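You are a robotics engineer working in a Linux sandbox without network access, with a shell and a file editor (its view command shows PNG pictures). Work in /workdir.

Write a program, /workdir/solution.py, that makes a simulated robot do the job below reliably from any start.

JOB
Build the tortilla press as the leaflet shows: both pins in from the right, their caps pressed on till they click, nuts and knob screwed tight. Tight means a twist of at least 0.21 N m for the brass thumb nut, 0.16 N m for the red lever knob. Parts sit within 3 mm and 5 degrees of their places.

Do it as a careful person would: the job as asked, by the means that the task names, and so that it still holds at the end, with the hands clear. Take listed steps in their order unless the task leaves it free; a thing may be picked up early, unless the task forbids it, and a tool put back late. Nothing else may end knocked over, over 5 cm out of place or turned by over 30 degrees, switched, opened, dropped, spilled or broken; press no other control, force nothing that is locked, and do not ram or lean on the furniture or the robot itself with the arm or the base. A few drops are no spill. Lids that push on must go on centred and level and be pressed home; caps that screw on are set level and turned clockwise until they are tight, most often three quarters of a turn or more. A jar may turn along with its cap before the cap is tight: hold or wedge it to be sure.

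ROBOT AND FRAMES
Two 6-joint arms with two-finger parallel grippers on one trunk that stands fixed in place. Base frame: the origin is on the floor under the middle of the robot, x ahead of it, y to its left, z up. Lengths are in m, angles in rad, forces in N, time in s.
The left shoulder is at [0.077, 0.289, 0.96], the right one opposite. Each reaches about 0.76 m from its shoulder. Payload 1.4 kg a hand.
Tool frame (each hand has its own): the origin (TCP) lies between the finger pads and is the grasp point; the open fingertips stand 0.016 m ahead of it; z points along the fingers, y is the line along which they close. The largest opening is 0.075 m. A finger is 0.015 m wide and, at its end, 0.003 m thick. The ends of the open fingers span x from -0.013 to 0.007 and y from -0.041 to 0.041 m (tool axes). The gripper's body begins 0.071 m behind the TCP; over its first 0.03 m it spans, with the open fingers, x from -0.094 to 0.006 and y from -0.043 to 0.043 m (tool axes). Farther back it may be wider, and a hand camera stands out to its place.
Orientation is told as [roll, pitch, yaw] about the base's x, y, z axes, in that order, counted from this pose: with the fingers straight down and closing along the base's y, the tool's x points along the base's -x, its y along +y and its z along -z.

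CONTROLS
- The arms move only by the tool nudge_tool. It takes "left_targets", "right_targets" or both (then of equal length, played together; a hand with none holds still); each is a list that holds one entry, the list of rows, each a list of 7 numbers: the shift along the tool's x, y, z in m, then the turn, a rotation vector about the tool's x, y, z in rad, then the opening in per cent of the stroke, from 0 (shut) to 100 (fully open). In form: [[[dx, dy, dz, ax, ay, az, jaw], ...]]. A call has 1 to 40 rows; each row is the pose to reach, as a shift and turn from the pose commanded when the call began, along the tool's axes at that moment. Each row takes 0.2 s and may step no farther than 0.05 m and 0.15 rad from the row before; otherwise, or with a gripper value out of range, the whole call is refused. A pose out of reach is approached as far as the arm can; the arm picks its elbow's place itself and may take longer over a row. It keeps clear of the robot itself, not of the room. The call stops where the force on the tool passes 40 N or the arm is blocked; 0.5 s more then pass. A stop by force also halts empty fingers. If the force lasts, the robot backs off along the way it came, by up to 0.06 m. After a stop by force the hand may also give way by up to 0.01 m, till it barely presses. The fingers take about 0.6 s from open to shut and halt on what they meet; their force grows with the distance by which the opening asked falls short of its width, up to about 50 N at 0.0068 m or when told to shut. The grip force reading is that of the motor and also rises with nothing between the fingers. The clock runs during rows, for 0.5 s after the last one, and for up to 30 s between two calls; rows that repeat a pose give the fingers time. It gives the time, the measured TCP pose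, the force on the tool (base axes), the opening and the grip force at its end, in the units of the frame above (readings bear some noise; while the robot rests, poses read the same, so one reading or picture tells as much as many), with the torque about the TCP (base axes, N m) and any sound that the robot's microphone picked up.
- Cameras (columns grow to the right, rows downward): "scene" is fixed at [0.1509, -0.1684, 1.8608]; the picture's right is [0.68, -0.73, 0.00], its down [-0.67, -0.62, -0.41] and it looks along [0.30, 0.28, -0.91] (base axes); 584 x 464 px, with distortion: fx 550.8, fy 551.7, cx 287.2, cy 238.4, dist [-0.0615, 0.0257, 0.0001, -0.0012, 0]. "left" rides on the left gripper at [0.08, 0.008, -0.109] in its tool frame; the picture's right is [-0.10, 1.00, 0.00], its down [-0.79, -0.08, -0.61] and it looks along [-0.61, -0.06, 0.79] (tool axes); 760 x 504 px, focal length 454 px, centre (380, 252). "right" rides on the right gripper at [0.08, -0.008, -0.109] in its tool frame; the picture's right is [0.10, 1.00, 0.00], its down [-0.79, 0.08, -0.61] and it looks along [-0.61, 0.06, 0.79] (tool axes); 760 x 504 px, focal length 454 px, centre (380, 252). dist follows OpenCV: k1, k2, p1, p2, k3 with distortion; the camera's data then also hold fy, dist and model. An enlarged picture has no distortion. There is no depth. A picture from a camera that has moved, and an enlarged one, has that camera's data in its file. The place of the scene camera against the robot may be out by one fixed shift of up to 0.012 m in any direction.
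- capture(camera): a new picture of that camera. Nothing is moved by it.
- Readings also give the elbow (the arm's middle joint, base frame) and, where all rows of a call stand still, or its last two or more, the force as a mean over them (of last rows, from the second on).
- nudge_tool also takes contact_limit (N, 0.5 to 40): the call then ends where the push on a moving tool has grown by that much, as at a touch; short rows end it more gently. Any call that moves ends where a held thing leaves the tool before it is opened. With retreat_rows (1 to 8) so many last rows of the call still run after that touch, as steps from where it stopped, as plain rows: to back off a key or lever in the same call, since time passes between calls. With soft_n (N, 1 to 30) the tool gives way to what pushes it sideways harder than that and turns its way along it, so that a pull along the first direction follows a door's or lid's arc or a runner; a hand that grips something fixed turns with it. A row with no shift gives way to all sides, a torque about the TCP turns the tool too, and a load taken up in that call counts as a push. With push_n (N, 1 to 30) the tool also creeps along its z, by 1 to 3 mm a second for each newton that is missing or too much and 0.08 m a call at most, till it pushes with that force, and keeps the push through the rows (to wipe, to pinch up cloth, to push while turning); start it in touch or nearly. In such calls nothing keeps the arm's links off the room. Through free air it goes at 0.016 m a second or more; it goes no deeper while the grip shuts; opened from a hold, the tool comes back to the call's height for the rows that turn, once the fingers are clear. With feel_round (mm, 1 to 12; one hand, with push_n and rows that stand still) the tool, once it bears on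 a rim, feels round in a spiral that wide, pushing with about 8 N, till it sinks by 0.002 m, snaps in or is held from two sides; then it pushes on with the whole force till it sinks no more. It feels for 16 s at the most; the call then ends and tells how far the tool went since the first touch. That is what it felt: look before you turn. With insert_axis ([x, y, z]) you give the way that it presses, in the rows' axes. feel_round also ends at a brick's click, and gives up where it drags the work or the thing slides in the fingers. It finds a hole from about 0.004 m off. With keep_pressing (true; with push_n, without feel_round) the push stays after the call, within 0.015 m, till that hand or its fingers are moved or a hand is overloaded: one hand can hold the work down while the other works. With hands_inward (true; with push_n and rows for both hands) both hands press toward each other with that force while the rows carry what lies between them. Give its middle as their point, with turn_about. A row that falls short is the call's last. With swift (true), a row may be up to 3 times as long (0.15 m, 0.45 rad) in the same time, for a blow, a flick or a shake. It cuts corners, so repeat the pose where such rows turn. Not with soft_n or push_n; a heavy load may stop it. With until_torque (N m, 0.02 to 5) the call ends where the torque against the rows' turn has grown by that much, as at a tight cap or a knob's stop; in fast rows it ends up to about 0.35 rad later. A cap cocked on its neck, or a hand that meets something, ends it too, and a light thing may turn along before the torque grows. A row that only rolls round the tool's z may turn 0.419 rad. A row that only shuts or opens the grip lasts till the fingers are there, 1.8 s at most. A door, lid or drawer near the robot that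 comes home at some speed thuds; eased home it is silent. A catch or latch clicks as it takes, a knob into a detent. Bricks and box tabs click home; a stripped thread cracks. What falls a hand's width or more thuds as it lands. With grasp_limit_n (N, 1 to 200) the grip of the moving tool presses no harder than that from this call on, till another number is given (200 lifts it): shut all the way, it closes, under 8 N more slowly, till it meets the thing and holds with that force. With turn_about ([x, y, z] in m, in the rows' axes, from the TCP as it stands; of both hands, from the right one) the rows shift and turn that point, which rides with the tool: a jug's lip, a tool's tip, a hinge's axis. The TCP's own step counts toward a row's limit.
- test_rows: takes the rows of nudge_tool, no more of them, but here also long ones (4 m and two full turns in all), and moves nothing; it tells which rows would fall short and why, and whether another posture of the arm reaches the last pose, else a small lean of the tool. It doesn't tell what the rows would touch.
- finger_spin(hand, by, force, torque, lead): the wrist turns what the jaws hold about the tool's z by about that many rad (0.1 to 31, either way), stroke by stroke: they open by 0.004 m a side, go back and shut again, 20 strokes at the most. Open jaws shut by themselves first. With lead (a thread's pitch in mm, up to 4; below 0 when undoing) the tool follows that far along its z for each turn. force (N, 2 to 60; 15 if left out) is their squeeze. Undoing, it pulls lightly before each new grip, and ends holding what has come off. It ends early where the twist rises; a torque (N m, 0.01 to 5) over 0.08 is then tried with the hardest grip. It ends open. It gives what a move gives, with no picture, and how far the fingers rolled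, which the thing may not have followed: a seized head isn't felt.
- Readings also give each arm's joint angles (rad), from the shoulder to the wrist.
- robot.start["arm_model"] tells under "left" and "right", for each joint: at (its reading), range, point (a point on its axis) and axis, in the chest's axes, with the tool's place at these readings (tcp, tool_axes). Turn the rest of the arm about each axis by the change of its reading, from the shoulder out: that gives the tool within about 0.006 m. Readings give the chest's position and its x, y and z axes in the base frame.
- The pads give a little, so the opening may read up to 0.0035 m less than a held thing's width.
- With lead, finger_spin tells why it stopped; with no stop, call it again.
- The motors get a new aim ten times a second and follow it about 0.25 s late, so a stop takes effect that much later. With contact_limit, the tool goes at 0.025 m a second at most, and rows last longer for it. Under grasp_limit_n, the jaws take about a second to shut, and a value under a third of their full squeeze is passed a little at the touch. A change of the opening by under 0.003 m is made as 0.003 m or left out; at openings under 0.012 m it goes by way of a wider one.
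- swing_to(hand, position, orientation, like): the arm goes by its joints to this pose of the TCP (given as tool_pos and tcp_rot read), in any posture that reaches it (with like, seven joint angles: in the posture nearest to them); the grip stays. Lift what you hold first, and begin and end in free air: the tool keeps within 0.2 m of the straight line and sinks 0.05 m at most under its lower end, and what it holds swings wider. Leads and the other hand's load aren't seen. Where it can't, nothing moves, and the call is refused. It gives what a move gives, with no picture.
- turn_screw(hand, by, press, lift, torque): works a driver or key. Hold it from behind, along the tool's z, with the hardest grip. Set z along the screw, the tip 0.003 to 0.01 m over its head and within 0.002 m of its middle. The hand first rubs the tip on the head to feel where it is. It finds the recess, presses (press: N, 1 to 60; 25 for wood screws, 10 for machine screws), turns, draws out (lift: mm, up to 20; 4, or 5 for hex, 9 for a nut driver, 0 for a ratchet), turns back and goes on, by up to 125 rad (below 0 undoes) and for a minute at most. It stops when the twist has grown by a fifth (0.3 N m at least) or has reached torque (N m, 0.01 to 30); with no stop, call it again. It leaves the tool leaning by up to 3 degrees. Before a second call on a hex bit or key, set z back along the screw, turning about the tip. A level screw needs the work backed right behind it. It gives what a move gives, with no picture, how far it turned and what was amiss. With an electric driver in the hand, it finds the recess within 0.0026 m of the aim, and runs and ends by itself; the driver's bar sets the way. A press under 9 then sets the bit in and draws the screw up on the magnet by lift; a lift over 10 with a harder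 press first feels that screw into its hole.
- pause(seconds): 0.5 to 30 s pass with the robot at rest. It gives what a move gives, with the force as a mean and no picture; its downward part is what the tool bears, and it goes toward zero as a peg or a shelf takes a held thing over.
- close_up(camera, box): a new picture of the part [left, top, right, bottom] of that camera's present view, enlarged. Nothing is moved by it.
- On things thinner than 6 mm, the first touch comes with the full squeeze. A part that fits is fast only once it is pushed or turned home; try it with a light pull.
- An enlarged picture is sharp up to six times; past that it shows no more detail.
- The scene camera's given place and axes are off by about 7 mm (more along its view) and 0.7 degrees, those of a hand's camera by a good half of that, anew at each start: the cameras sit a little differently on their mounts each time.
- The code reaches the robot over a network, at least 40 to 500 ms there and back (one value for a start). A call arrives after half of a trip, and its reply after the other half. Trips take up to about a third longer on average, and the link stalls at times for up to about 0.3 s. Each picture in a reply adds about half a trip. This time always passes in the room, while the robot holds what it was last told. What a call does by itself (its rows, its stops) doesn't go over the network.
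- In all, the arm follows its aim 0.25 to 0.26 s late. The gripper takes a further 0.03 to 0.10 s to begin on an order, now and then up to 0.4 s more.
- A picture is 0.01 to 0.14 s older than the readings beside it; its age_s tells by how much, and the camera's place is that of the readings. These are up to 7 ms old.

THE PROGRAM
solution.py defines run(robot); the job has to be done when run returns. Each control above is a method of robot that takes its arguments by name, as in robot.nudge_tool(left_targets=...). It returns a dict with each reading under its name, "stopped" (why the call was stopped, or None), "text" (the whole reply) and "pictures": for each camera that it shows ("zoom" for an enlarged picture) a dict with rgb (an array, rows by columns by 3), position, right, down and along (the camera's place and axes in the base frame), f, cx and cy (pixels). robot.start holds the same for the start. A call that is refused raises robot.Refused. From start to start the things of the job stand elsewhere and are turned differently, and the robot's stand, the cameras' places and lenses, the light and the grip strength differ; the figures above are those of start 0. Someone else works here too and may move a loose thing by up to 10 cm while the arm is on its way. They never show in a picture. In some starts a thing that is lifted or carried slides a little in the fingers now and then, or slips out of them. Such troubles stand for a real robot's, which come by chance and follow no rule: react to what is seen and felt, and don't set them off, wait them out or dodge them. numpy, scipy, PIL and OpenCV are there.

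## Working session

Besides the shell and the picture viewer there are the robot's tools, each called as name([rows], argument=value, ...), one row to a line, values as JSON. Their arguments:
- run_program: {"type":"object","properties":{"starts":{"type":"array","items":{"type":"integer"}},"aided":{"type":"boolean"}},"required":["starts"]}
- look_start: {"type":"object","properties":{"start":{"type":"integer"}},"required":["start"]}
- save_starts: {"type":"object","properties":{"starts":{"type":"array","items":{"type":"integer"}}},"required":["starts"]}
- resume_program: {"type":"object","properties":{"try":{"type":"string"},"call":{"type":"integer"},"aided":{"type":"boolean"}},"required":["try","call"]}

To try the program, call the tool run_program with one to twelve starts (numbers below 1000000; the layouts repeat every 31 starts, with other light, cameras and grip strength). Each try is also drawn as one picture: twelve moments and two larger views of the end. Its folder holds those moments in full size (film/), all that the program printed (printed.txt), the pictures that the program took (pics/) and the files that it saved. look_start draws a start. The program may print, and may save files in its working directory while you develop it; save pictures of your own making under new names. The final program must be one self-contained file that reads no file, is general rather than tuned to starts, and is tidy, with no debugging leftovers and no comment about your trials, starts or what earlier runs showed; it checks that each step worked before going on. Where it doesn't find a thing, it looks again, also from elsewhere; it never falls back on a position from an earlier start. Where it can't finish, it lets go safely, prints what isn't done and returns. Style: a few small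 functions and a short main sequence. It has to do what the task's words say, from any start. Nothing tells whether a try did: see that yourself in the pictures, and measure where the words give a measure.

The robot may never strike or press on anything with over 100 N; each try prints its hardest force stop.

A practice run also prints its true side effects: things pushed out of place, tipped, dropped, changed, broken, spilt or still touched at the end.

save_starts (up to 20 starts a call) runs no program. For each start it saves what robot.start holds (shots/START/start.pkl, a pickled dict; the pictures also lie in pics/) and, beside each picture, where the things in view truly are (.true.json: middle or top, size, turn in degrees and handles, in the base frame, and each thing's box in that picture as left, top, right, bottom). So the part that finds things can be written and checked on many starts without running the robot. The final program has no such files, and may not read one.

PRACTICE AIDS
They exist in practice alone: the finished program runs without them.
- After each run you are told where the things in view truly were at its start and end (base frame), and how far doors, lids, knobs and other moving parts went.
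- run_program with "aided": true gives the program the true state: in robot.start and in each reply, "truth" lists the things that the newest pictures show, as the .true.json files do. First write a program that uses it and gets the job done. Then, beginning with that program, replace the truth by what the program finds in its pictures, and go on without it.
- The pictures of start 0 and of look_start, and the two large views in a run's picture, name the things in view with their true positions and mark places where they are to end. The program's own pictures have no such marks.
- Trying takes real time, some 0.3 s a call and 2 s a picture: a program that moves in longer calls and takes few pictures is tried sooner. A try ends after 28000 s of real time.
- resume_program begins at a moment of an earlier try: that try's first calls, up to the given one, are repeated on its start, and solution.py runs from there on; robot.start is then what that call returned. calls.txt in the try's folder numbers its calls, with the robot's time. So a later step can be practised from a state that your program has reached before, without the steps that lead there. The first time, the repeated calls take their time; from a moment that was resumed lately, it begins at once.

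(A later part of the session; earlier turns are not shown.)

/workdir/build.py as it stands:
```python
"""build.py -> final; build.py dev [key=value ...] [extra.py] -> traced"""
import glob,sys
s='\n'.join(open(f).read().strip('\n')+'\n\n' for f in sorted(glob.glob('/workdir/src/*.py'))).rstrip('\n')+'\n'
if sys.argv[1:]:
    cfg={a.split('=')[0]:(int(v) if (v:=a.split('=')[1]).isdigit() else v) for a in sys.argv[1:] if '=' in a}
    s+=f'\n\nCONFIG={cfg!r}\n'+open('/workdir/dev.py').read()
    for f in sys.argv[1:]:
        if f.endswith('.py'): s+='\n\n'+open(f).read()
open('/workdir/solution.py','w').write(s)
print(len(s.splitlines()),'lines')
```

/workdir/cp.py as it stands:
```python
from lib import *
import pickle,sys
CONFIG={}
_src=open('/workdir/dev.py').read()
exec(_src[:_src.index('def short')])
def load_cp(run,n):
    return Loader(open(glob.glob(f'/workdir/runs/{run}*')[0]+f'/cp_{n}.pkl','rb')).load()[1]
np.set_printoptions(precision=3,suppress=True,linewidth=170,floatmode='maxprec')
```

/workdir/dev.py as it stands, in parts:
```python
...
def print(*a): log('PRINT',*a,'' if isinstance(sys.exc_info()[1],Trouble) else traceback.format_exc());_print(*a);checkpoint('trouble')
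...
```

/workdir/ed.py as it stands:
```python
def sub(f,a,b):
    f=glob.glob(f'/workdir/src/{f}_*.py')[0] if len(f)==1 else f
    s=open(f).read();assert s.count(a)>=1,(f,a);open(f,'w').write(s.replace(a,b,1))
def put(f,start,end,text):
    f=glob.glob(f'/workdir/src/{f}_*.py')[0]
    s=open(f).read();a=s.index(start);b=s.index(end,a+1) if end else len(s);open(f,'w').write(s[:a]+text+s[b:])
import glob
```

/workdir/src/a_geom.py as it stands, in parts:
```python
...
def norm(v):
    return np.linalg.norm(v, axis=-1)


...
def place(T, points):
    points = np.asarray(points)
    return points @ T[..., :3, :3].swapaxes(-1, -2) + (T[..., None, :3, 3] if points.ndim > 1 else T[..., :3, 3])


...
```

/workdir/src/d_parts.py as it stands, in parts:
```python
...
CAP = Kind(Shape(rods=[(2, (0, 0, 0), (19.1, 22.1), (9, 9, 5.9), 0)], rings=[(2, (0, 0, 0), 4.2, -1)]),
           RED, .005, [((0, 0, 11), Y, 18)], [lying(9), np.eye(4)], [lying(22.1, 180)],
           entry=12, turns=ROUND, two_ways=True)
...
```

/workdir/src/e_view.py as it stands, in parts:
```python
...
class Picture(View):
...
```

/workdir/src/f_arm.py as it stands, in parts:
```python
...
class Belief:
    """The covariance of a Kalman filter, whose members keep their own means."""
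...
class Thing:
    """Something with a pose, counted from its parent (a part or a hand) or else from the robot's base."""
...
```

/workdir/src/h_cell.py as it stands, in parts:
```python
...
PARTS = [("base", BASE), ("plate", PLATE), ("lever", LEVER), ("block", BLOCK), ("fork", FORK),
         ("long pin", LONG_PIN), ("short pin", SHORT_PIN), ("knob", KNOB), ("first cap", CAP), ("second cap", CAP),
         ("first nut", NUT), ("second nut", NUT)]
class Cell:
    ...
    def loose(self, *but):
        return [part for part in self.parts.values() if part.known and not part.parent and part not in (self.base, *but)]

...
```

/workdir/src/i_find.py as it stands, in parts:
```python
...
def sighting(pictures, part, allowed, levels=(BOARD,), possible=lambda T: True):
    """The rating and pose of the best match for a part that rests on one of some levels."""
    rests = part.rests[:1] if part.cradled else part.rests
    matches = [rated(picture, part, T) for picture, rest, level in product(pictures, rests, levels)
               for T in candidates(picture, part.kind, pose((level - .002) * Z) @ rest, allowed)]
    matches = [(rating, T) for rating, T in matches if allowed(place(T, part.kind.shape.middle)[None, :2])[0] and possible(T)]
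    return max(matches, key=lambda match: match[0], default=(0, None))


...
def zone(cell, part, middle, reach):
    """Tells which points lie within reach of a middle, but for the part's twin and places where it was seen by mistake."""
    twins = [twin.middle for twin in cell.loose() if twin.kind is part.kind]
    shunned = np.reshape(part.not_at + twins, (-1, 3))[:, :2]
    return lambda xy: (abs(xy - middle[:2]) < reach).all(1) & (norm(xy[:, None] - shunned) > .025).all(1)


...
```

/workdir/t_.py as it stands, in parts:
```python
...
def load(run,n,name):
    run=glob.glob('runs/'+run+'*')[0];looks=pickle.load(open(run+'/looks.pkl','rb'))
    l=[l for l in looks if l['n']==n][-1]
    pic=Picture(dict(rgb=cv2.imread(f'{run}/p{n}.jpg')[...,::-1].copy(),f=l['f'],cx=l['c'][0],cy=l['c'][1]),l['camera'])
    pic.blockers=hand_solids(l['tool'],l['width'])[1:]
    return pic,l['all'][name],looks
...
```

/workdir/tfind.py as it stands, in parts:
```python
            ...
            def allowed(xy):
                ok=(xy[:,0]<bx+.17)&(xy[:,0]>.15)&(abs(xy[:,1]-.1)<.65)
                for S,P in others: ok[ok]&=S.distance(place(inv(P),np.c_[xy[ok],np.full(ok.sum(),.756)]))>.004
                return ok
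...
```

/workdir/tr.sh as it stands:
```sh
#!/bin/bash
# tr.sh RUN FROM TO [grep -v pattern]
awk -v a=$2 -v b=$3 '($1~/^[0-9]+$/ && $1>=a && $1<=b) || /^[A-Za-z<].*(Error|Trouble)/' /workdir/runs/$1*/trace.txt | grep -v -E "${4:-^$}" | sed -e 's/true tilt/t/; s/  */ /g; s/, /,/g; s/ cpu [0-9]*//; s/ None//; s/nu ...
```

```bash
cd /workdir && F='see . (base|plate|block|fork|long pin|first cap|first nut|short pin) |NOT . (base|plate|block|fork|long pin|first cap|first nut|short pin) |park|recheck False|> recheck|> way_round|> inspect|> locate|plan_fetch|> stroke'; W=130 ./tr.sh 034_start57 855 885 "$F" | head -70; echo;  W=130 ./tr.sh 034_start28 190 215 'see . (base|plate|long pin) |park|> recheck|> way_round|> inspect|> locate|plan_fetch' | head -60
```

```text
 855 2433.5 . r 19 w25.2 g57.2 F[1.24,-0.68,2.16] T[0.09,-0.1,0.0] 
 855 2433.5 < stroke 0.006752 offset [ 0.0 -0.0 0.5] turn [-0.0 -0.0 0.0]
 856 2437.7 . r 17 w25.2 g57.1 F[0.3,-4.16,4.61] T[0.14,-0.19,0.02] 
 856 2437.7 < stroke 0.01901 offset [0.0 0.0 0.4] turn [-0.0 -0.0 0.0]
 857 2441.4 . r 14 w25.0 g56.9 F[-0.67,-5.11,6.51] T[0.05,-0.12,0.04] 
 857 2441.4 < stroke 0.04498 offset [0.0 0.0 0.4] turn [-0.0 -0.0 0.0]
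 858 2444.7 . r 12 w25.0 g57.0 F[-4.0,-7.99,10.41] T[0.07,-0.28,0.03] 
 858 2444.7 < stroke 0.03526 offset [0.0 0.0 0.3] turn [-0.0 -0.0 0.0]
 859 2447.7 . r 11 w25.0 g56.9 F[-7.41,-10.15,14.1] T[0.01,-0.31,0.08] 
 859 2447.7 < stroke 0.09456 offset [0.0 0.0 0.3] turn [-0.0 -0.0 0.0]
 860 2450.6 . r 10 w25.0 g56.8 F[-10.65,-10.14,16.42] T[0.05,-0.21,0.1] 
 860 2450.6 < stroke 0.1194 offset [0.0 0.0 0.2] turn [-0.0 -0.0 0.0]
 861 2453.5 . r 10 w25.0 g56.7 F[-9.87,-8.22,14.13] T[0.11,0.16,-0.02] 
 861 2453.5 < stroke -0.009063 offset [0.0 0.0 0.2] turn [-0.0 -0.0 0.0]
 862 2456.3 . r 10 w25.0 g57.3 F[-11.06,-6.16,14.43] T[0.09,0.12,0.04] 
 862 2456.3 < stroke 0.06113 offset [0.0 0.0 0.1] turn [-0.0 -0.0 0.0]
 863 2456.3 see r second nut n65 sh0.70 m0.55 [-0.3 -0.0 -0.0] [-0.0 -0.0 0.0] 
 864 2465.9 . r 40 w35.1 g0.1 F[-1.8,0.2,0.0] T[-0.03,0.02,0.03] 
 865 2466.9 . r 1 w35.1 g0.1 F[-1.91,-0.8,0.56] T[-0.04,0.0,0.01] 
 866 2468.4 . r 4 w25.2 g57.0 F[-2.86,-1.3,0.1] T[0.22,-0.2,-0.05] 
 867 2473.0 . r 19 w25.2 g56.9 F[1.5,-3.53,4.25] T[0.23,-0.15,0.02] 
 867 2473.0 < stroke 0.02485 offset [-0.0 0.0 0.1] turn [-0.0 0.0 -0.0]
 868 2477.3 . r 17 w25.2 g56.7 F[1.15,-6.0,5.44] T[0.14,-0.07,0.05] 
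 868 2477.3 < stroke 0.0548 offset [-0.0 0.0 0.0] turn [-0.0 0.0 -0.0]
 869 2480.9 . r 14 w25.2 g57.7 F[-1.5,-9.37,9.81] T[0.09,-0.14,0.07] 
 869 2480.9 < stroke 0.08485 offset [-0.0 0.0 0.0] turn [-0.0 0.0 -0.0]
 870 2484.2 . r 12 w25.2 g56.9 F[-5.65,-12.63,14.33] T[0.13,-0.24,0.08] 
 870 2484.2 < stroke 0.1142 offset [-0.0 0.0 0.0] turn [-0.0 0.0 -0.0]
 871 2487.3 . r 11 w25.2 g57.3 F[-12.47,-15.8,19.87] T[0.07,-0.43,0.05] 
 871 2487.3 < stroke TROUBLE the fingers have lost the second nut
 871 2487.3 < tighten TROUBLE the fingers have lost the second nut
 871 2487.3 < screw_on TROUBLE the fingers have lost the second nut
 871 2487.3 PRINT second nut: the fingers have lost the second nut 
 871 2487.3 == checkpoint trouble
 871 2487.3 > free_hands seat of second nut
 871 2487.3 > let_go right base
 872 2488.4 . r 2 w25.2 g57.4 F[-1.0,-1.4,0.6] T[-0.06,-0.22,0.03] 
 873 2490.0 . r 4 w43.3 g0.0 F[0.3,0.16,0.01] T[0.03,0.01,-0.01] 
 874 2491.8 . r 5 w43.3 g0.1 F[1.7,1.3,-0.1] T[0.0,0.04,0.0] 
 874 2491.8 < free_hands offset [-0.0 0.0 0.0] turn [-0.0 0.0 -0.0]
 875 2499.3 . r 33 w43.3 g0.0 F[0.65,-0.15,0.11] T[0.0,-0.01,0.02] 
 876 2504.8 . l 21 w43.3 g0.1 F[-0.52,-0.06,0.33] T[0.04,0.0,0.0] 
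 878 2513.7 . l 34 w43.3 g0.0 F[0.31,-0.07,0.47] T[-0.01,-0.02,0.0] 
 879 2513.7 < inspect True
 880 2520.1 . l 20 w43.3 g0.0 F[0.33,-0.72,0.1] T[0.01,-0.01,-0.02] 
 881 2520.1 see l second nut n103 sh0.76 m0.69 [0.1 0.1 0.9] [ 0.0 -0.1 -0.0] 
 882 2527.2 . l 24 w43.3 g0.1 F[0.87,-0.77,-0.14] T[0.0,0.01,0.01] 
 883 2527.2 see l second nut n91 sh0.80 m0.65 [-0.0 0.1 -0.0] [-0.0 -0.0 0.0] 
 883 2527.2 < inspect True
 883 2527.2 > screw_on seat of second nut
 883 2527.2 > regrasp seat of second nut [left,right]
 883 2527.2 > make_room second nut []
 883 2527.2 < make_room [[[station(right)],]]
 883 2527.2 > take_hold right second nut
 884 2540.9 . l 40 w43.3 g0.0 F[0.0,-0.8,0.3] T[0.06,-0.02,-0.02] 
 885 2542.2 . l 3 w43.3 g0.1 F[0.57,0.55,0.46] T[0.0,0.02,-0.02] 

 190 439.4 < recheck False
 190 439.4 see r first cap n108 sh0.78 m0.68 [-3.3 -2.7 4.5] [-0.5 0.0 -0.0] 
 191 439.4 < way_round 1.392
 191 439.4 see r first cap n108 sh0.81 m0.71 [-1.1 -0.0 -0.3] [-0.1 0.1 0.0] 
 192 446.1 . r 21 w34.7 g0.1 F[-0.02,0.3,0.14] T[0.0,0.06,0.03] 
 193 446.1 < recheck False
 193 446.1 see r first cap n97 sh0.77 m0.63 [ 1.0 -1.4 1.3] [-0.3 -0.6 0.0] 
 194 446.1 < way_round 2.117
 194 446.1 see r first cap n97 sh0.84 m0.62 [-0.0 -0.1 0.3] [-0.1 -0.3 -0.0] 
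 194 446.1 < inspect True
 194 446.1 > make_room first cap [,,]
 194 446.1 < make_room [[[station(right),station(right)],],[[station(left),station(left)],],[[station(left),station(left)],]]
 194 446.1 > pick_up first cap station(right)
 194 446.1 > take_hold right first cap
 195 481.8 . r 20 w34.7 g0.0 F[0.0,-0.02,0.46] T[-0.02,-0.01,0.03] 
 196 481.8 see r first cap n102 sh0.79 m0.69 [-0.7 1.7 0.4] [ 0.2 0.1 -0.0] 
 197 483.7 . r 3 w34.7 g0.1 F[0.2,-0.6,0.4] T[0.01,0.05,0.0] 
 198 485.0 . r 2 w34.7 g0.0 F[0.3,0.8,-0.6] T[0.01,-0.01,0.0] 
 199 486.1 . r 2 w34.7 g0.1 F[0.7,-0.8,-0.1] T[0.0,0.0,0.01] 
 200 487.3 . r 2 w34.7 g0.1 F[0.7,1.0,-0.6] T[-0.01,-0.01,0.01] 
 200 487.3 settled 0.8
 201 487.3 see r first cap n102 sh0.78 m0.69 [0.1 0.1 0.2] [ 0.1 -0.0 -0.0] 
 202 489.0 . r 2 w34.7 g0.1 F[0.3,0.2,-1.0] T[-0.03,-0.02,-0.01] 
 202 489.0 settled 1.1
 203 490.5 . r 4 w15.7 g50.5 F[0.39,0.42,0.0] T[0.01,-0.01,0.03] 
 204 491.9 . r 3 w15.7 g51.0 F[0.7,-0.7,-0.9] T[-0.01,-0.03,-0.02] 
 205 493.4 . r 4 w15.7 g51.0 F[-0.1,-0.6,-0.4] T[0.0,0.0,-0.02] 
 205 493.4 > put_down station(right)
 205 493.4 > carry station(right)
 206 493.4 see r first cap n76 sh0.79 m0.76 [0.9 0.2 0.5] [ 0.8 -3.8 -0.0] 
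 206 493.4 < carry TROUBLE the first cap sits badly in the fingers
 206 493.4 < put_down TROUBLE the first cap sits badly in the fingers
 206 493.4 < fetch TROUBLE the first cap sits badly in the fingers
 206 493.4 < press_cap TROUBLE the first cap sits badly in the fingers
 206 493.4 < fit_cap TROUBLE the first cap sits badly in the fingers
 206 493.4 PRINT first cap: the first cap sits badly in the fingers 
 206 493.4 == checkpoint trouble
 206 493.4 > free_hands seat of first cap
 206 493.4 > set_aside right
 206 493.4 > put_down station(right)
 206 493.4 > carry station(right)
 207 493.4 see r first cap n76 sh0.79 m0.77 [0.3 0.0 0.3] [ 0.4 -0.5 -0.0] 
 208 502.4 . r 30 w15.7 g50.7 F[0.16,-0.15,0.81] T[-0.03,-0.03,0.01] 
 208 502.4 < carry
 209 502.4 see r first cap n76 sh0.79 m0.76 [0.4 0.1 0.7] [ 0.1 -0.0 0.0] 
 210 504.2 . r 3 w15.7 g51.4 F[-0.3,0.5,0.5] T[-0.01,0.04,-0.01] 
 210 504.2 settled 1.4
 211 505.8 . r 4 w15.7 g50.7 F[-1.9,-1.0,1.7] T[-0.03,0.05,0.03] 
 212 506.9 . r 2 w15.7 g50.3 F[-1.3,-1.3,2.5] T[-0.01,0.02,0.03] 
 212 506.9 > let_go right
 213 508.0 . r 2 w15.7 g51.4 F[0.2,1.1,-1.0] T[-0.01,-0.01,0.02] 
 214 509.6 . r 4 w33.6 g0.0 F[0.51,1.07,0.18] T[0.01,0.03,0.0] 
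 215 511.3 . r 5 w33.6 g0.1 F[0.9,1.5,-0.5] T[0.02,-0.01,-0.03] 
 215 511.3 < free_hands offset [ -0.6 197.7 -128.0] turn [-29.1 -8.2 -29.0]
```

```bash
cd /workdir && awk 'length>125{print FILENAME": "FNR": "length}' src/*.py; sleep 420; cat /tmp/s1 | cut -c1-220; cat sim.py | head -80
```

```text
src/i_find.py: 31: 126
1 OK cpu160 t2423 pate:L0 ^6/8v11 >0@-1,-237,34 pate:L0 ^9/13v24 =0~0.3 | lpin:R0 ^8/9v28 >2@64,38,59 lpin:L2 ^8/12v26 =15~0.5 lpin:L15 | fcap:R0 ^7/9v23 >0@40,52,61 fcap:R45 ^7/10v19 =47~0.3 lpin:L45 =47~0.3 brace45 | b
   !!first nut: tightened with 0.60 N mNoneType: None
 | snut:L15 ^12/17v33 =15~0.3 snut:L60 sw1.2 
   !!second nut: tightened with 0.60 N mNoneType: None
 | lver:L15 ^7/10v24 >15@40,-242,27 lver:L15 ^12/16v25 =15~0.2 | spin:L30 ^9/17v38 >37@18,-368,16 spin:L29 ^7/10v23 =33~0.5 | scap:R15 ^8/14v27 =61~0.4 spin:L61 =61~0.4 brace61 | knob:R35 ^11/19v41 =60~0.3 knob:L15 sw3.8
   !!knob: tightened with 0.60 N mNoneType: None
 |
3 OK cpu231 t2352 pate:L15 ^9/15v36 =15~0.3 | fork:R45 ^12/16v37 >45@-41,0,117 lpin:R15 ^6/9v17 =33~0.5 lpin:R47 | fcap:R0 ^6/7v10 >0@117,-224,17 fcap:R45 ^10/20v39 >45@-108,-30,39 fcap:L0 ^12/20v35 =15~0.4 lpin:R47 =15~
   !!first nut: tightened with 0.60 N mNoneType: None
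 | snut:R30 ^7/9v22 =30~0.3 snut:R45 sw2.5 
   !!second nut: tightened with 0.60 N mNoneType: None
 | lver:L30 ^18/30v38 =30~0.3 | spin:R45 ^8/10v25 =47~0.3 | scap:R0 ^6/7v21 >15@-136,-162,17 scap:L0 ^11/16v25 =0~0.3 spin:R76 =0~0.3 brace76 | knob:R10 ^7/8v18 >10@-114,-325,24 knob:R35 ^12/17v35 =60~0.3 knob:L52 sw2.1 
   !!knob: tightened with 0.60 N mNoneType: None
 |
5 OK cpu121 t2061 pate:L15 ^9/10v26 =15~0.4 | fork:L45 ^11/13v27 >45@-41,0,117 lpin:R30 ^6/8v20 =41~0.6 lpin:R52 | fcap:L30 ^8/13v42 =30~0.4 lpin:R52 =30~0.3 brace52 | bock:L0 ^9/11v25 =0~0.2 | fork:L15 ^12/13v12 =15~0.2
   !!first nut: tightened with 0.60 N mNoneType: None
 | snut:R30 ^7/9v24 =30~0.4 snut:L15 sw2.4 
   !!second nut: tightened with 0.60 N mNoneType: None
 | lver:L30 ^12/17v31 =30~0.3 | spin:R45 ^8/10v26 =45~0.4 | scap:L30 ^10/16v32 =30~0.3 spin:R76 =30~0.3 brace76 | knob:L5 ^8/15v33 >5@-110,214,25 knob:L35 ^11/19v34 =60~0.3 knob:L37 sw2.9 
   !!knob: tightened with 0.60 N mNoneType: None
 |
8 OK cpu141 t3020 pate:L15 ^9/14v33 >15@-4,-194,34 pate:L15 ^9/12v20 =15~0.3 | lpin:L33 ^8/13v31 >32@23,-188,15 lpin:L2 ^6/8v22 =0~0.5 lpin:L15 | fcap:L30 ^7/8v21 >33@40,52,61 fcap:R45 ^8/12v21 =45~0.4 lpin:L45 =45~0.4 b
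   !!first nut: tightened with 0.60 N mNoneType: None
 | snut:L45 ^11/17v41 =45~0.3 snut:L52 sw1.1 
   !!second nut: tightened with 0.60 N mNoneType: None
 | lver:L15 ^6/8v18 >15@18,-331,27 lver:L15 ^11/15v34 =15~0.3 | spin:L30 ^9/18v41 >37@47,-261,15 spin:L4 ^7/10v27 =15~0.5 | scap:R15 ^9/13v25 =61~0.4 spin:L64 =61~0.4 brace64 | knob:L32 ^11/16v40 =67~0.4 knob:L15 sw3.8 
   !!knob: tightened with 0.60 N mNoneType: None
 |
10 OK cpu120 t2054 pate:L0 ^9/11v28 =0~0.4 | fork:L30 ^11/13v25 >30@-40,1,117 lpin:R30 ^6/8v28 =41~0.5 lpin:R52 | fcap:L30 ^10/19v39 =30~0.4 lpin:R52 =30~0.4 brace52 | bock:L0 ^9/16v32 =0~0.3 | fork:L15 ^12/14v20 =15~0.2
   !!first nut: tightened with 0.60 N mNoneType: None
 | snut:R30 ^7/9v21 =30~0.4 snut:L15 sw2.4 
   !!second nut: tightened with 0.60 N mNoneType: None
 | lver:L0 ^6/7v13 >0@-18,374,27 lver:L15 ^11/15v29 =15~0.4 | spin:R45 ^8/10v27 =45~0.4 | scap:L30 ^10/16v28 =30~0.3 spin:R76 =30~0.3 brace76 | knob:R20 ^11/17v28 =75~0.3 knob:L37 sw2.9 
   !!knob: tightened with 0.60 N mNoneType: None
 |
"""sim.py layouts... : dry run of the whole job with an ideal robot (no physics, no pictures). layout+100*k = perturbed."""
from tpaint import *
import sys,time,traceback,lib
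G=vars(lib)
NAMES={'press base':['base'],'pressing plate':['plate'],'pressure block':['block'],'lever fork':['fork'],'press lever':['lever'],'long pin':['long pin'],'short pin':['short pin'],'red pin cap':['first cap','second cap'],'brass thumb nut':['first nut','second nut'],'red lever knob':['knob']}
class Fake: pass
class S: out=[];t=0;cell=None;verbose=False;hits=set()
def note(x):
    S.out.append(x)
    if S.verbose: print(x,flush=True)
def follow(self,path,jaw=None,push=np.zeros(6),rest=1):
    path=np.array(path);cell=S.cell;S.t+=.2*(len(path)+rest)+.7
    if room(path-self.errors[0]).min()<min(.07,room(self.q)-.01): note(f'!reach {room(path-self.errors[0]).min():.2f}');raise FellShort('stopped')
    if jaw is not None: self.jaw=jaw;self.width=jaw if jaw else self.grasp.width-.001
    if self.held and sys._getframe(1).f_code.co_name=='travel':
        T=tool_pose(self.side,path);h=place(T@self.held.local,self.held.kind.centre)[:,2]-BOARD;d=norm(np.diff(T[:,:3,3],axis=0))
        note(f'^{h.mean()*100:.0f}/{h.max()*100:.0f}v{d.max()*1e3:.0f}')
    if len(path)>1:
        solids=[s for s in cell.around(self)]
        if self.grasp and not self.held: solids=[s for s in solids if not any(s[0] is p.kind.shape and p.known and norm(p.middle-self.pose[:3,3])<p.kind.shape.radius+.02 and p.kind.is_round for p in cell.parts.values())]
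        gap=clearance(self,path[::2],self.width,solids)[:,0].min()
        if gap<-.005: note(f'!hit{gap*1e3:.0f}:'+sys._getframe(1).f_code.co_name+'<'+sys._getframe(2).f_code.co_name)
    self.errors[1:]=0;self.q=path[-1]-self.errors[0];self.correct(np.zeros(24));self.push=push;self.target=path[-1];self.force=np.zeros(3)
Arm.follow=follow;Arm.anchor=lambda self:None;Arm.picture=lambda self,focus=None,reach=0:View(self.camera.pose)
class F: pass
def track(cell,arm,picture,thing,shape=None):
    fit=Fit.__new__(Fit);e=fit.edges=Edges(picture,thing.kind.shape,thing.pose,blockers(cell,arm,thing))
    fit.hidden=len(e.at)<20;fit.good=not fit.hidden
    if fit.good:
        rates=adjoint(inv(thing.pose))@(thing.rates()-arm.camera.rates());rates[5]*=not thing.kind.is_round
        fit.trust=.75*e.trust;fit.found=np.zeros(len(e.at))
        cell.belief.update(rates,*fit.evidence())
    return fit
def tilt(arm): return f"{np.degrees(np.arccos(min(1,-arm.pose[2,2]))):.0f}"
def wrap_fn(name,after):
    f=G[name]
    def g(*a,**k):
        r=f(*a,**k);after(r,*a);return r
    G[name]=g
def put_down(cell,station):
    arm,part=station.arm,station.arm.held
    T=station.poses[-1]@G['carry'](cell,station);arm.move(T@inv(part.local));note(f'>{tilt(arm)}@'+','.join(f'{x*1e3:.0f}' for x in place(inv(cell.base.pose),part.middle)));G['let_go'](cell,arm)
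def snap(cell,arm,seat): G['peck'](cell,arm,seat.short(.005));arm.move(seat.tool(0));arm.clicks+=1;note(f'brace{tilt(arm.partner)}')
_stroke=G['stroke']
def stroke(arm,seat,angle,turn):
    _stroke(arm,seat,angle,turn);return .6*(seat.offset()[2]<1e-5)
def survey(cell):
    for arm in cell.arms[::-1]: park(cell,arm)
    cell.floor=BOARD
def hunt(cell,part,near): raise Trouble('lost '+part.name)
G.update(track=track,recheck=lambda *a:False,way_round=lambda *a:2,put_down=put_down,snap=snap,stroke=stroke,survey=survey,hunt=hunt,print=lambda *a:note('\n   !!'+' '.join(a)+('' if isinstance(sys.exc_info()[1],Trouble) else traceback.format_exc()[-600:])))
wrap_fn('take_hold',lambda r,cell,arm,part,*a:note(f'{part.name[0]}{part.name[-3:]}:{arm.side[0].upper()}{tilt(arm)}'))
wrap_fn('align',lambda r,cell,arm,seat,*a:note(f'={tilt(arm)}~{seat.doubt()*1e3:.1f}'))
wrap_fn('aim_camera',lambda r,*a:r or note('noview'))
wrap_fn('verify',lambda r,*a:note('|'))
_go=G['go_back']
def go_back(cell,arm,part,angle,first):
    if not S.out[-1].startswith('sw'): note(f'sw{first-angle:.1f}')
    _go(cell,arm,part,angle,first)
G['go_back']=go_back
def make(n):
    s=n%100;rng=np.random.default_rng(n)
    r=Fake();r.start=pickle.load(open(f'shots/{s}/start.pkl','rb'));cell=Cell(r);left={k:list(v) for k,v in NAMES.items()}
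    big=n>=100
    for arm in cell.arms: arm.errors[0]+=rng.normal(size=6)*Arm.DOUBTS[0]*big;arm.correct(np.zeros(24))
    shift=pose(rng.normal(size=3)*[.012,.015,0]*big)
    for t in truth(s):
        if left.get(t['name']):
            k,P=from_truth(t);part=cell.parts[left[t['name']].pop(0)]
            if big: P=shift@(spin(Z,rng.normal()*.06,t['centre']) if k not in CRADLES else np.eye(4))@P
            if k is KNOB and big: P=spin(Z,rng.uniform(0,6.3),place(P,k.shape.middle))@P
            part.attach(None,P,part_spread(k,P,5,3))
    cell.origin=np.r_[cell.base.middle[:2],TABLE]
    return cell
def play(n):
    S.cell=cell=make(n);S.out=[];S.t=0;t0=time.process_time();G['Cell']=lambda robot:cell
    missing=[p.name for p in cell.parts.values() if not p.known]
    if missing: note(f'MISSING {missing}')
    try: G['run'](None)
    except Exception: note(traceback.format_exc()[-700:])
```

```bash
cd /workdir && for r in runs/03[34]_*; do echo -n "${r#runs/}: "; awk '/> do_step seat of long pin/{on=1} /> do_step seat of first cap/{on=0} on&&/> pick_up|> regrasp|> drive/{printf "%s ", $4 "_" $5}' $r/trace.txt; echo; done; tail -n 8 /tmp/s1 | cut -c1-200
```

```text
033_start16: pick_up_fork pick_up_long drive_right regrasp_seat drive_right regrasp_seat drive_right regrasp_seat drive_right regrasp_seat drive_right 
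033_start17: pick_up_long drive_right regrasp_seat drive_right 
033_start18: pick_up_fork pick_up_long drive_right regrasp_seat drive_right 
033_start19: pick_up_fork pick_up_long drive_right regrasp_seat drive_right 
033_start20: pick_up_fork pick_up_long drive_right regrasp_seat drive_right 
033_start21: pick_up_fork pick_up_long drive_right regrasp_seat drive_right regrasp_seat drive_right 
033_start22: pick_up_fork pick_up_long pick_up_long drive_right regrasp_seat drive_right 
033_start23: pick_up_long drive_right regrasp_seat drive_right 
033_start24: pick_up_fork pick_up_long drive_right regrasp_seat drive_right regrasp_seat drive_right 
033_start25: pick_up_fork pick_up_long drive_right regrasp_seat drive_right 
033_start26: pick_up_fork pick_up_long drive_right regrasp_seat drive_right regrasp_seat drive_right 
033_start27: pick_up_long drive_right regrasp_seat drive_right 
034_start102: pick_up_fork pick_up_long drive_right regrasp_seat drive_right 
034_start104: pick_up_fork pick_up_long drive_right regrasp_seat drive_right 
034_start105: pick_up_fork pick_up_long drive_right regrasp_seat drive_right 
034_start28: pick_up_fork pick_up_long drive_right regrasp_seat drive_right 
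034_start29: pick_up_fork pick_up_long drive_right regrasp_seat drive_right 
034_start30: pick_up_fork pick_up_long drive_right regrasp_seat drive_right 
034_start47: pick_up_fork pick_up_long drive_right regrasp_seat drive_right 
034_start49: pick_up_fork pick_up_long drive_right regrasp_seat drive_right 
034_start56: pick_up_long drive_right regrasp_seat pick_up_fork 
034_start57: pick_up_fork pick_up_long pick_up_long drive_right regrasp_seat drive_right 
034_start94: pick_up_long pick_up_long pick_up_long drive_left regrasp_seat drive_left 
034_start97: pick_up_long drive_right regrasp_seat drive_right 
 |
10 OK cpu120 t2054 pate:L0 ^9/11v28 =0~0.4 | fork:L30 ^11/13v25 >30@-40,1,117 lpin:R30 ^6/8v28 =41~0.5 lpin:R52 | fcap:L30 ^10/19v39 =30~0.4 lpin:R52 =30~0.4 brace52 | bock:L0 ^9/16v32 =0~0.3 | fork:L
   !!first nut: tightened with 0.60 N mNoneType: None
 | snut:R30 ^7/9v21 =30~0.4 snut:L15 sw2.4 
   !!second nut: tightened with 0.60 N mNoneType: None
 | lver:L0 ^6/7v13 >0@-18,374,27 lver:L15 ^11/15v29 =15~0.4 | spin:R45 ^8/10v27 =45~0.4 | scap:L30 ^10/16v28 =30~0.3 spin:R76 =30~0.3 brace76 | knob:R20 ^11/17v28 =75~0.3 knob:L37 sw2.9 
   !!knob: tightened with 0.60 N mNoneType: None
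 |
```

```bash
cd /workdir && cat > e17.py <<'EOF'
from ed import *
sub('i', '''    matches = [(rating, T) for rating, T in matches if allowed(place(T, part.kind.shape.middle)[None, :2])[0] and possible(T)]
''', '''    matches = [(rating, T) for rating, T in matches if allowed(place(T, [part.kind.shape.middle])[:, :2]) and possible(T)]
''')
EOF
python e17.py; sed -n 1,45p src/a_geom.py; awk 'length>125{print FILENAME": "FNR": "length}' src/*.py; cat > t_k.py <<'EOF'
from cp import *
K=dict(PARTS)
run='runs/034_start28';looks=pickle.load(open(run+'/looks.pkl','rb'))
q=[q for q in looks if q['n']==190][-1]
pic=Picture(dict(rgb=cv2.imread(f"{run}/p190.jpg")[...,::-1].copy(),f=q['f'],cx=q['c'][0],cy=q['c'][1]),q['camera'])
part=Thing(Belief(),'first cap',CAP);mid=place(q['pose'],CAP.shape.middle)
print(sighting([pic],part,lambda xy:norm(xy-mid[:2])<.03),q['pose'])
cell=load_cp('034_start28',206);print(zone(cell,cell.parts['first nut'],cell.origin,[.22,.62])(np.array([[.4,.1]])),[p.name for p in cell.loose()])
EOF
OMP_NUM_THREADS=1 python t_k.py; grep -c OK /tmp/s1
```

```text
"""Builds the tortilla press with two soft arms, guided by the cameras on their hands.

Models of the parts are fitted to the edges in each picture. One Kalman filter holds the poses of the
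parts together with the errors of the arms and cameras. Grasps, regrasps and paths are planned on it.
"""
from contextlib import suppress
from functools import cache, partial
from itertools import product

import cv2
import numpy as np
from scipy.linalg import block_diag
from scipy.spatial import ConvexHull
from scipy.spatial.distance import cdist
from scipy.spatial.transform import Rotation

X, Y, Z = np.eye(3)
MM, DEG = .001, np.pi / 180
BOTH = (-1, 1)
TABLE, BOARD = .74, .748
PITCH, THREAD = .00125, .0065
RANDOM = np.random.default_rng(0)


class Trouble(Exception):
    """A step did not work out."""


class FellShort(Trouble):
    """An arm could not reach as far as it was told."""


# ---------------------------------------------------------------- poses

def norm(v):
    return np.linalg.norm(v, axis=-1)


def dot(a, b):
    return (a * b).sum(-1, keepdims=True)


def unit(v):
    return v / np.maximum(norm(v), 1e-12)[..., None]

(np.float64(0.8799089079548936), array([[-0.   , -0.999,  0.054,  0.446],
       [-0.004,  0.054,  0.999, -0.166],
       [-1.   ,  0.   , -0.004,  0.757],
       [ 0.   ,  0.   ,  0.   ,  1.   ]])) [[-0.001 -0.999  0.053  0.446]
 [-0.011  0.053  0.999 -0.166]
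 [-1.     0.    -0.011  0.757]
 [ 0.     0.     0.     1.   ]]
[ True] ['lever', 'block', 'fork', 'short pin', 'knob', 'second cap', 'first nut', 'second nut']
5
```

```bash
cd /workdir && sleep 45; grep -E "^[0-9]+ " /tmp/s1 | cut -c1-30; pgrep -f sim.py; rm -rf old/src_035; cp -r src old/src_035; python build.py dev cap=8000
```

```text
1 OK cpu160 t2423 pate:L0 ^6/8
3 OK cpu231 t2352 pate:L15 ^9/
5 OK cpu121 t2061 pate:L15 ^9/
8 OK cpu141 t3020 pate:L15 ^9/
10 OK cpu120 t2054 pate:L0 ^9/
7585
7730
2287 lines
```

```bash
cd /workdir && ps -o pid,etime,cputime,cmd -p 7585,7730; sleep 60; grep -E "^[0-9]+ " /tmp/s1 | cut -c1-30;  pgrep -f sim.py; sed -n 80,120p sim.py
```

```text
  PID     ELAPSED     TIME CMD
1 OK cpu160 t2423 pate:L0 ^6/8
3 OK cpu231 t2352 pate:L15 ^9/
5 OK cpu121 t2061 pate:L15 ^9/
8 OK cpu141 t3020 pate:L15 ^9/
10 OK cpu120 t2054 pate:L0 ^9/
12 OK cpu216 t2333 pate:L15 ^9
    except Exception: note(traceback.format_exc()[-700:])
    return f'{n} {"OK" if len(cell.built)==12 else "FAIL"} cpu{time.process_time()-t0:.0f} t{S.t:.0f} '+' '.join(S.out)
def upto(n,k):
    """cell with the first k steps taken as done"""
    S.cell=cell=make(n);cell.floor=BOARD;S.out=[]
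    for arm in cell.arms: follow(arm,[np.array([.7*np.sign(SHOULDER[arm.side][1]),-.1,0,-.3,0,0])])
    for name,mate,local,force,join in STEPS[:k]:
        p=cell.parts[name]
        if not p.cradled: cell.spots.append(spot_under(p))
        else: cell.cradles.append((CRADLES[p.kind],p.pose))
        p.cradled=False;p.attach(cell.parts[mate],cell.parts[mate].pose@local,spread(.5,.3));cell.built.append(p);cell.seats[p]=Seat(p,cell.parts[mate],local,force);cell.arms[0].clicks+=p.kind is CAP
    name,mate,local,force,join=STEPS[k]
    return cell,Seat(cell.parts[name],cell.parts[mate],local,force)
if __name__=='__main__':
    S.verbose='-v' in sys.argv
    for n in [int(a) for a in sys.argv[1:] if a.isdigit()]: print(play(n),flush=True)
```

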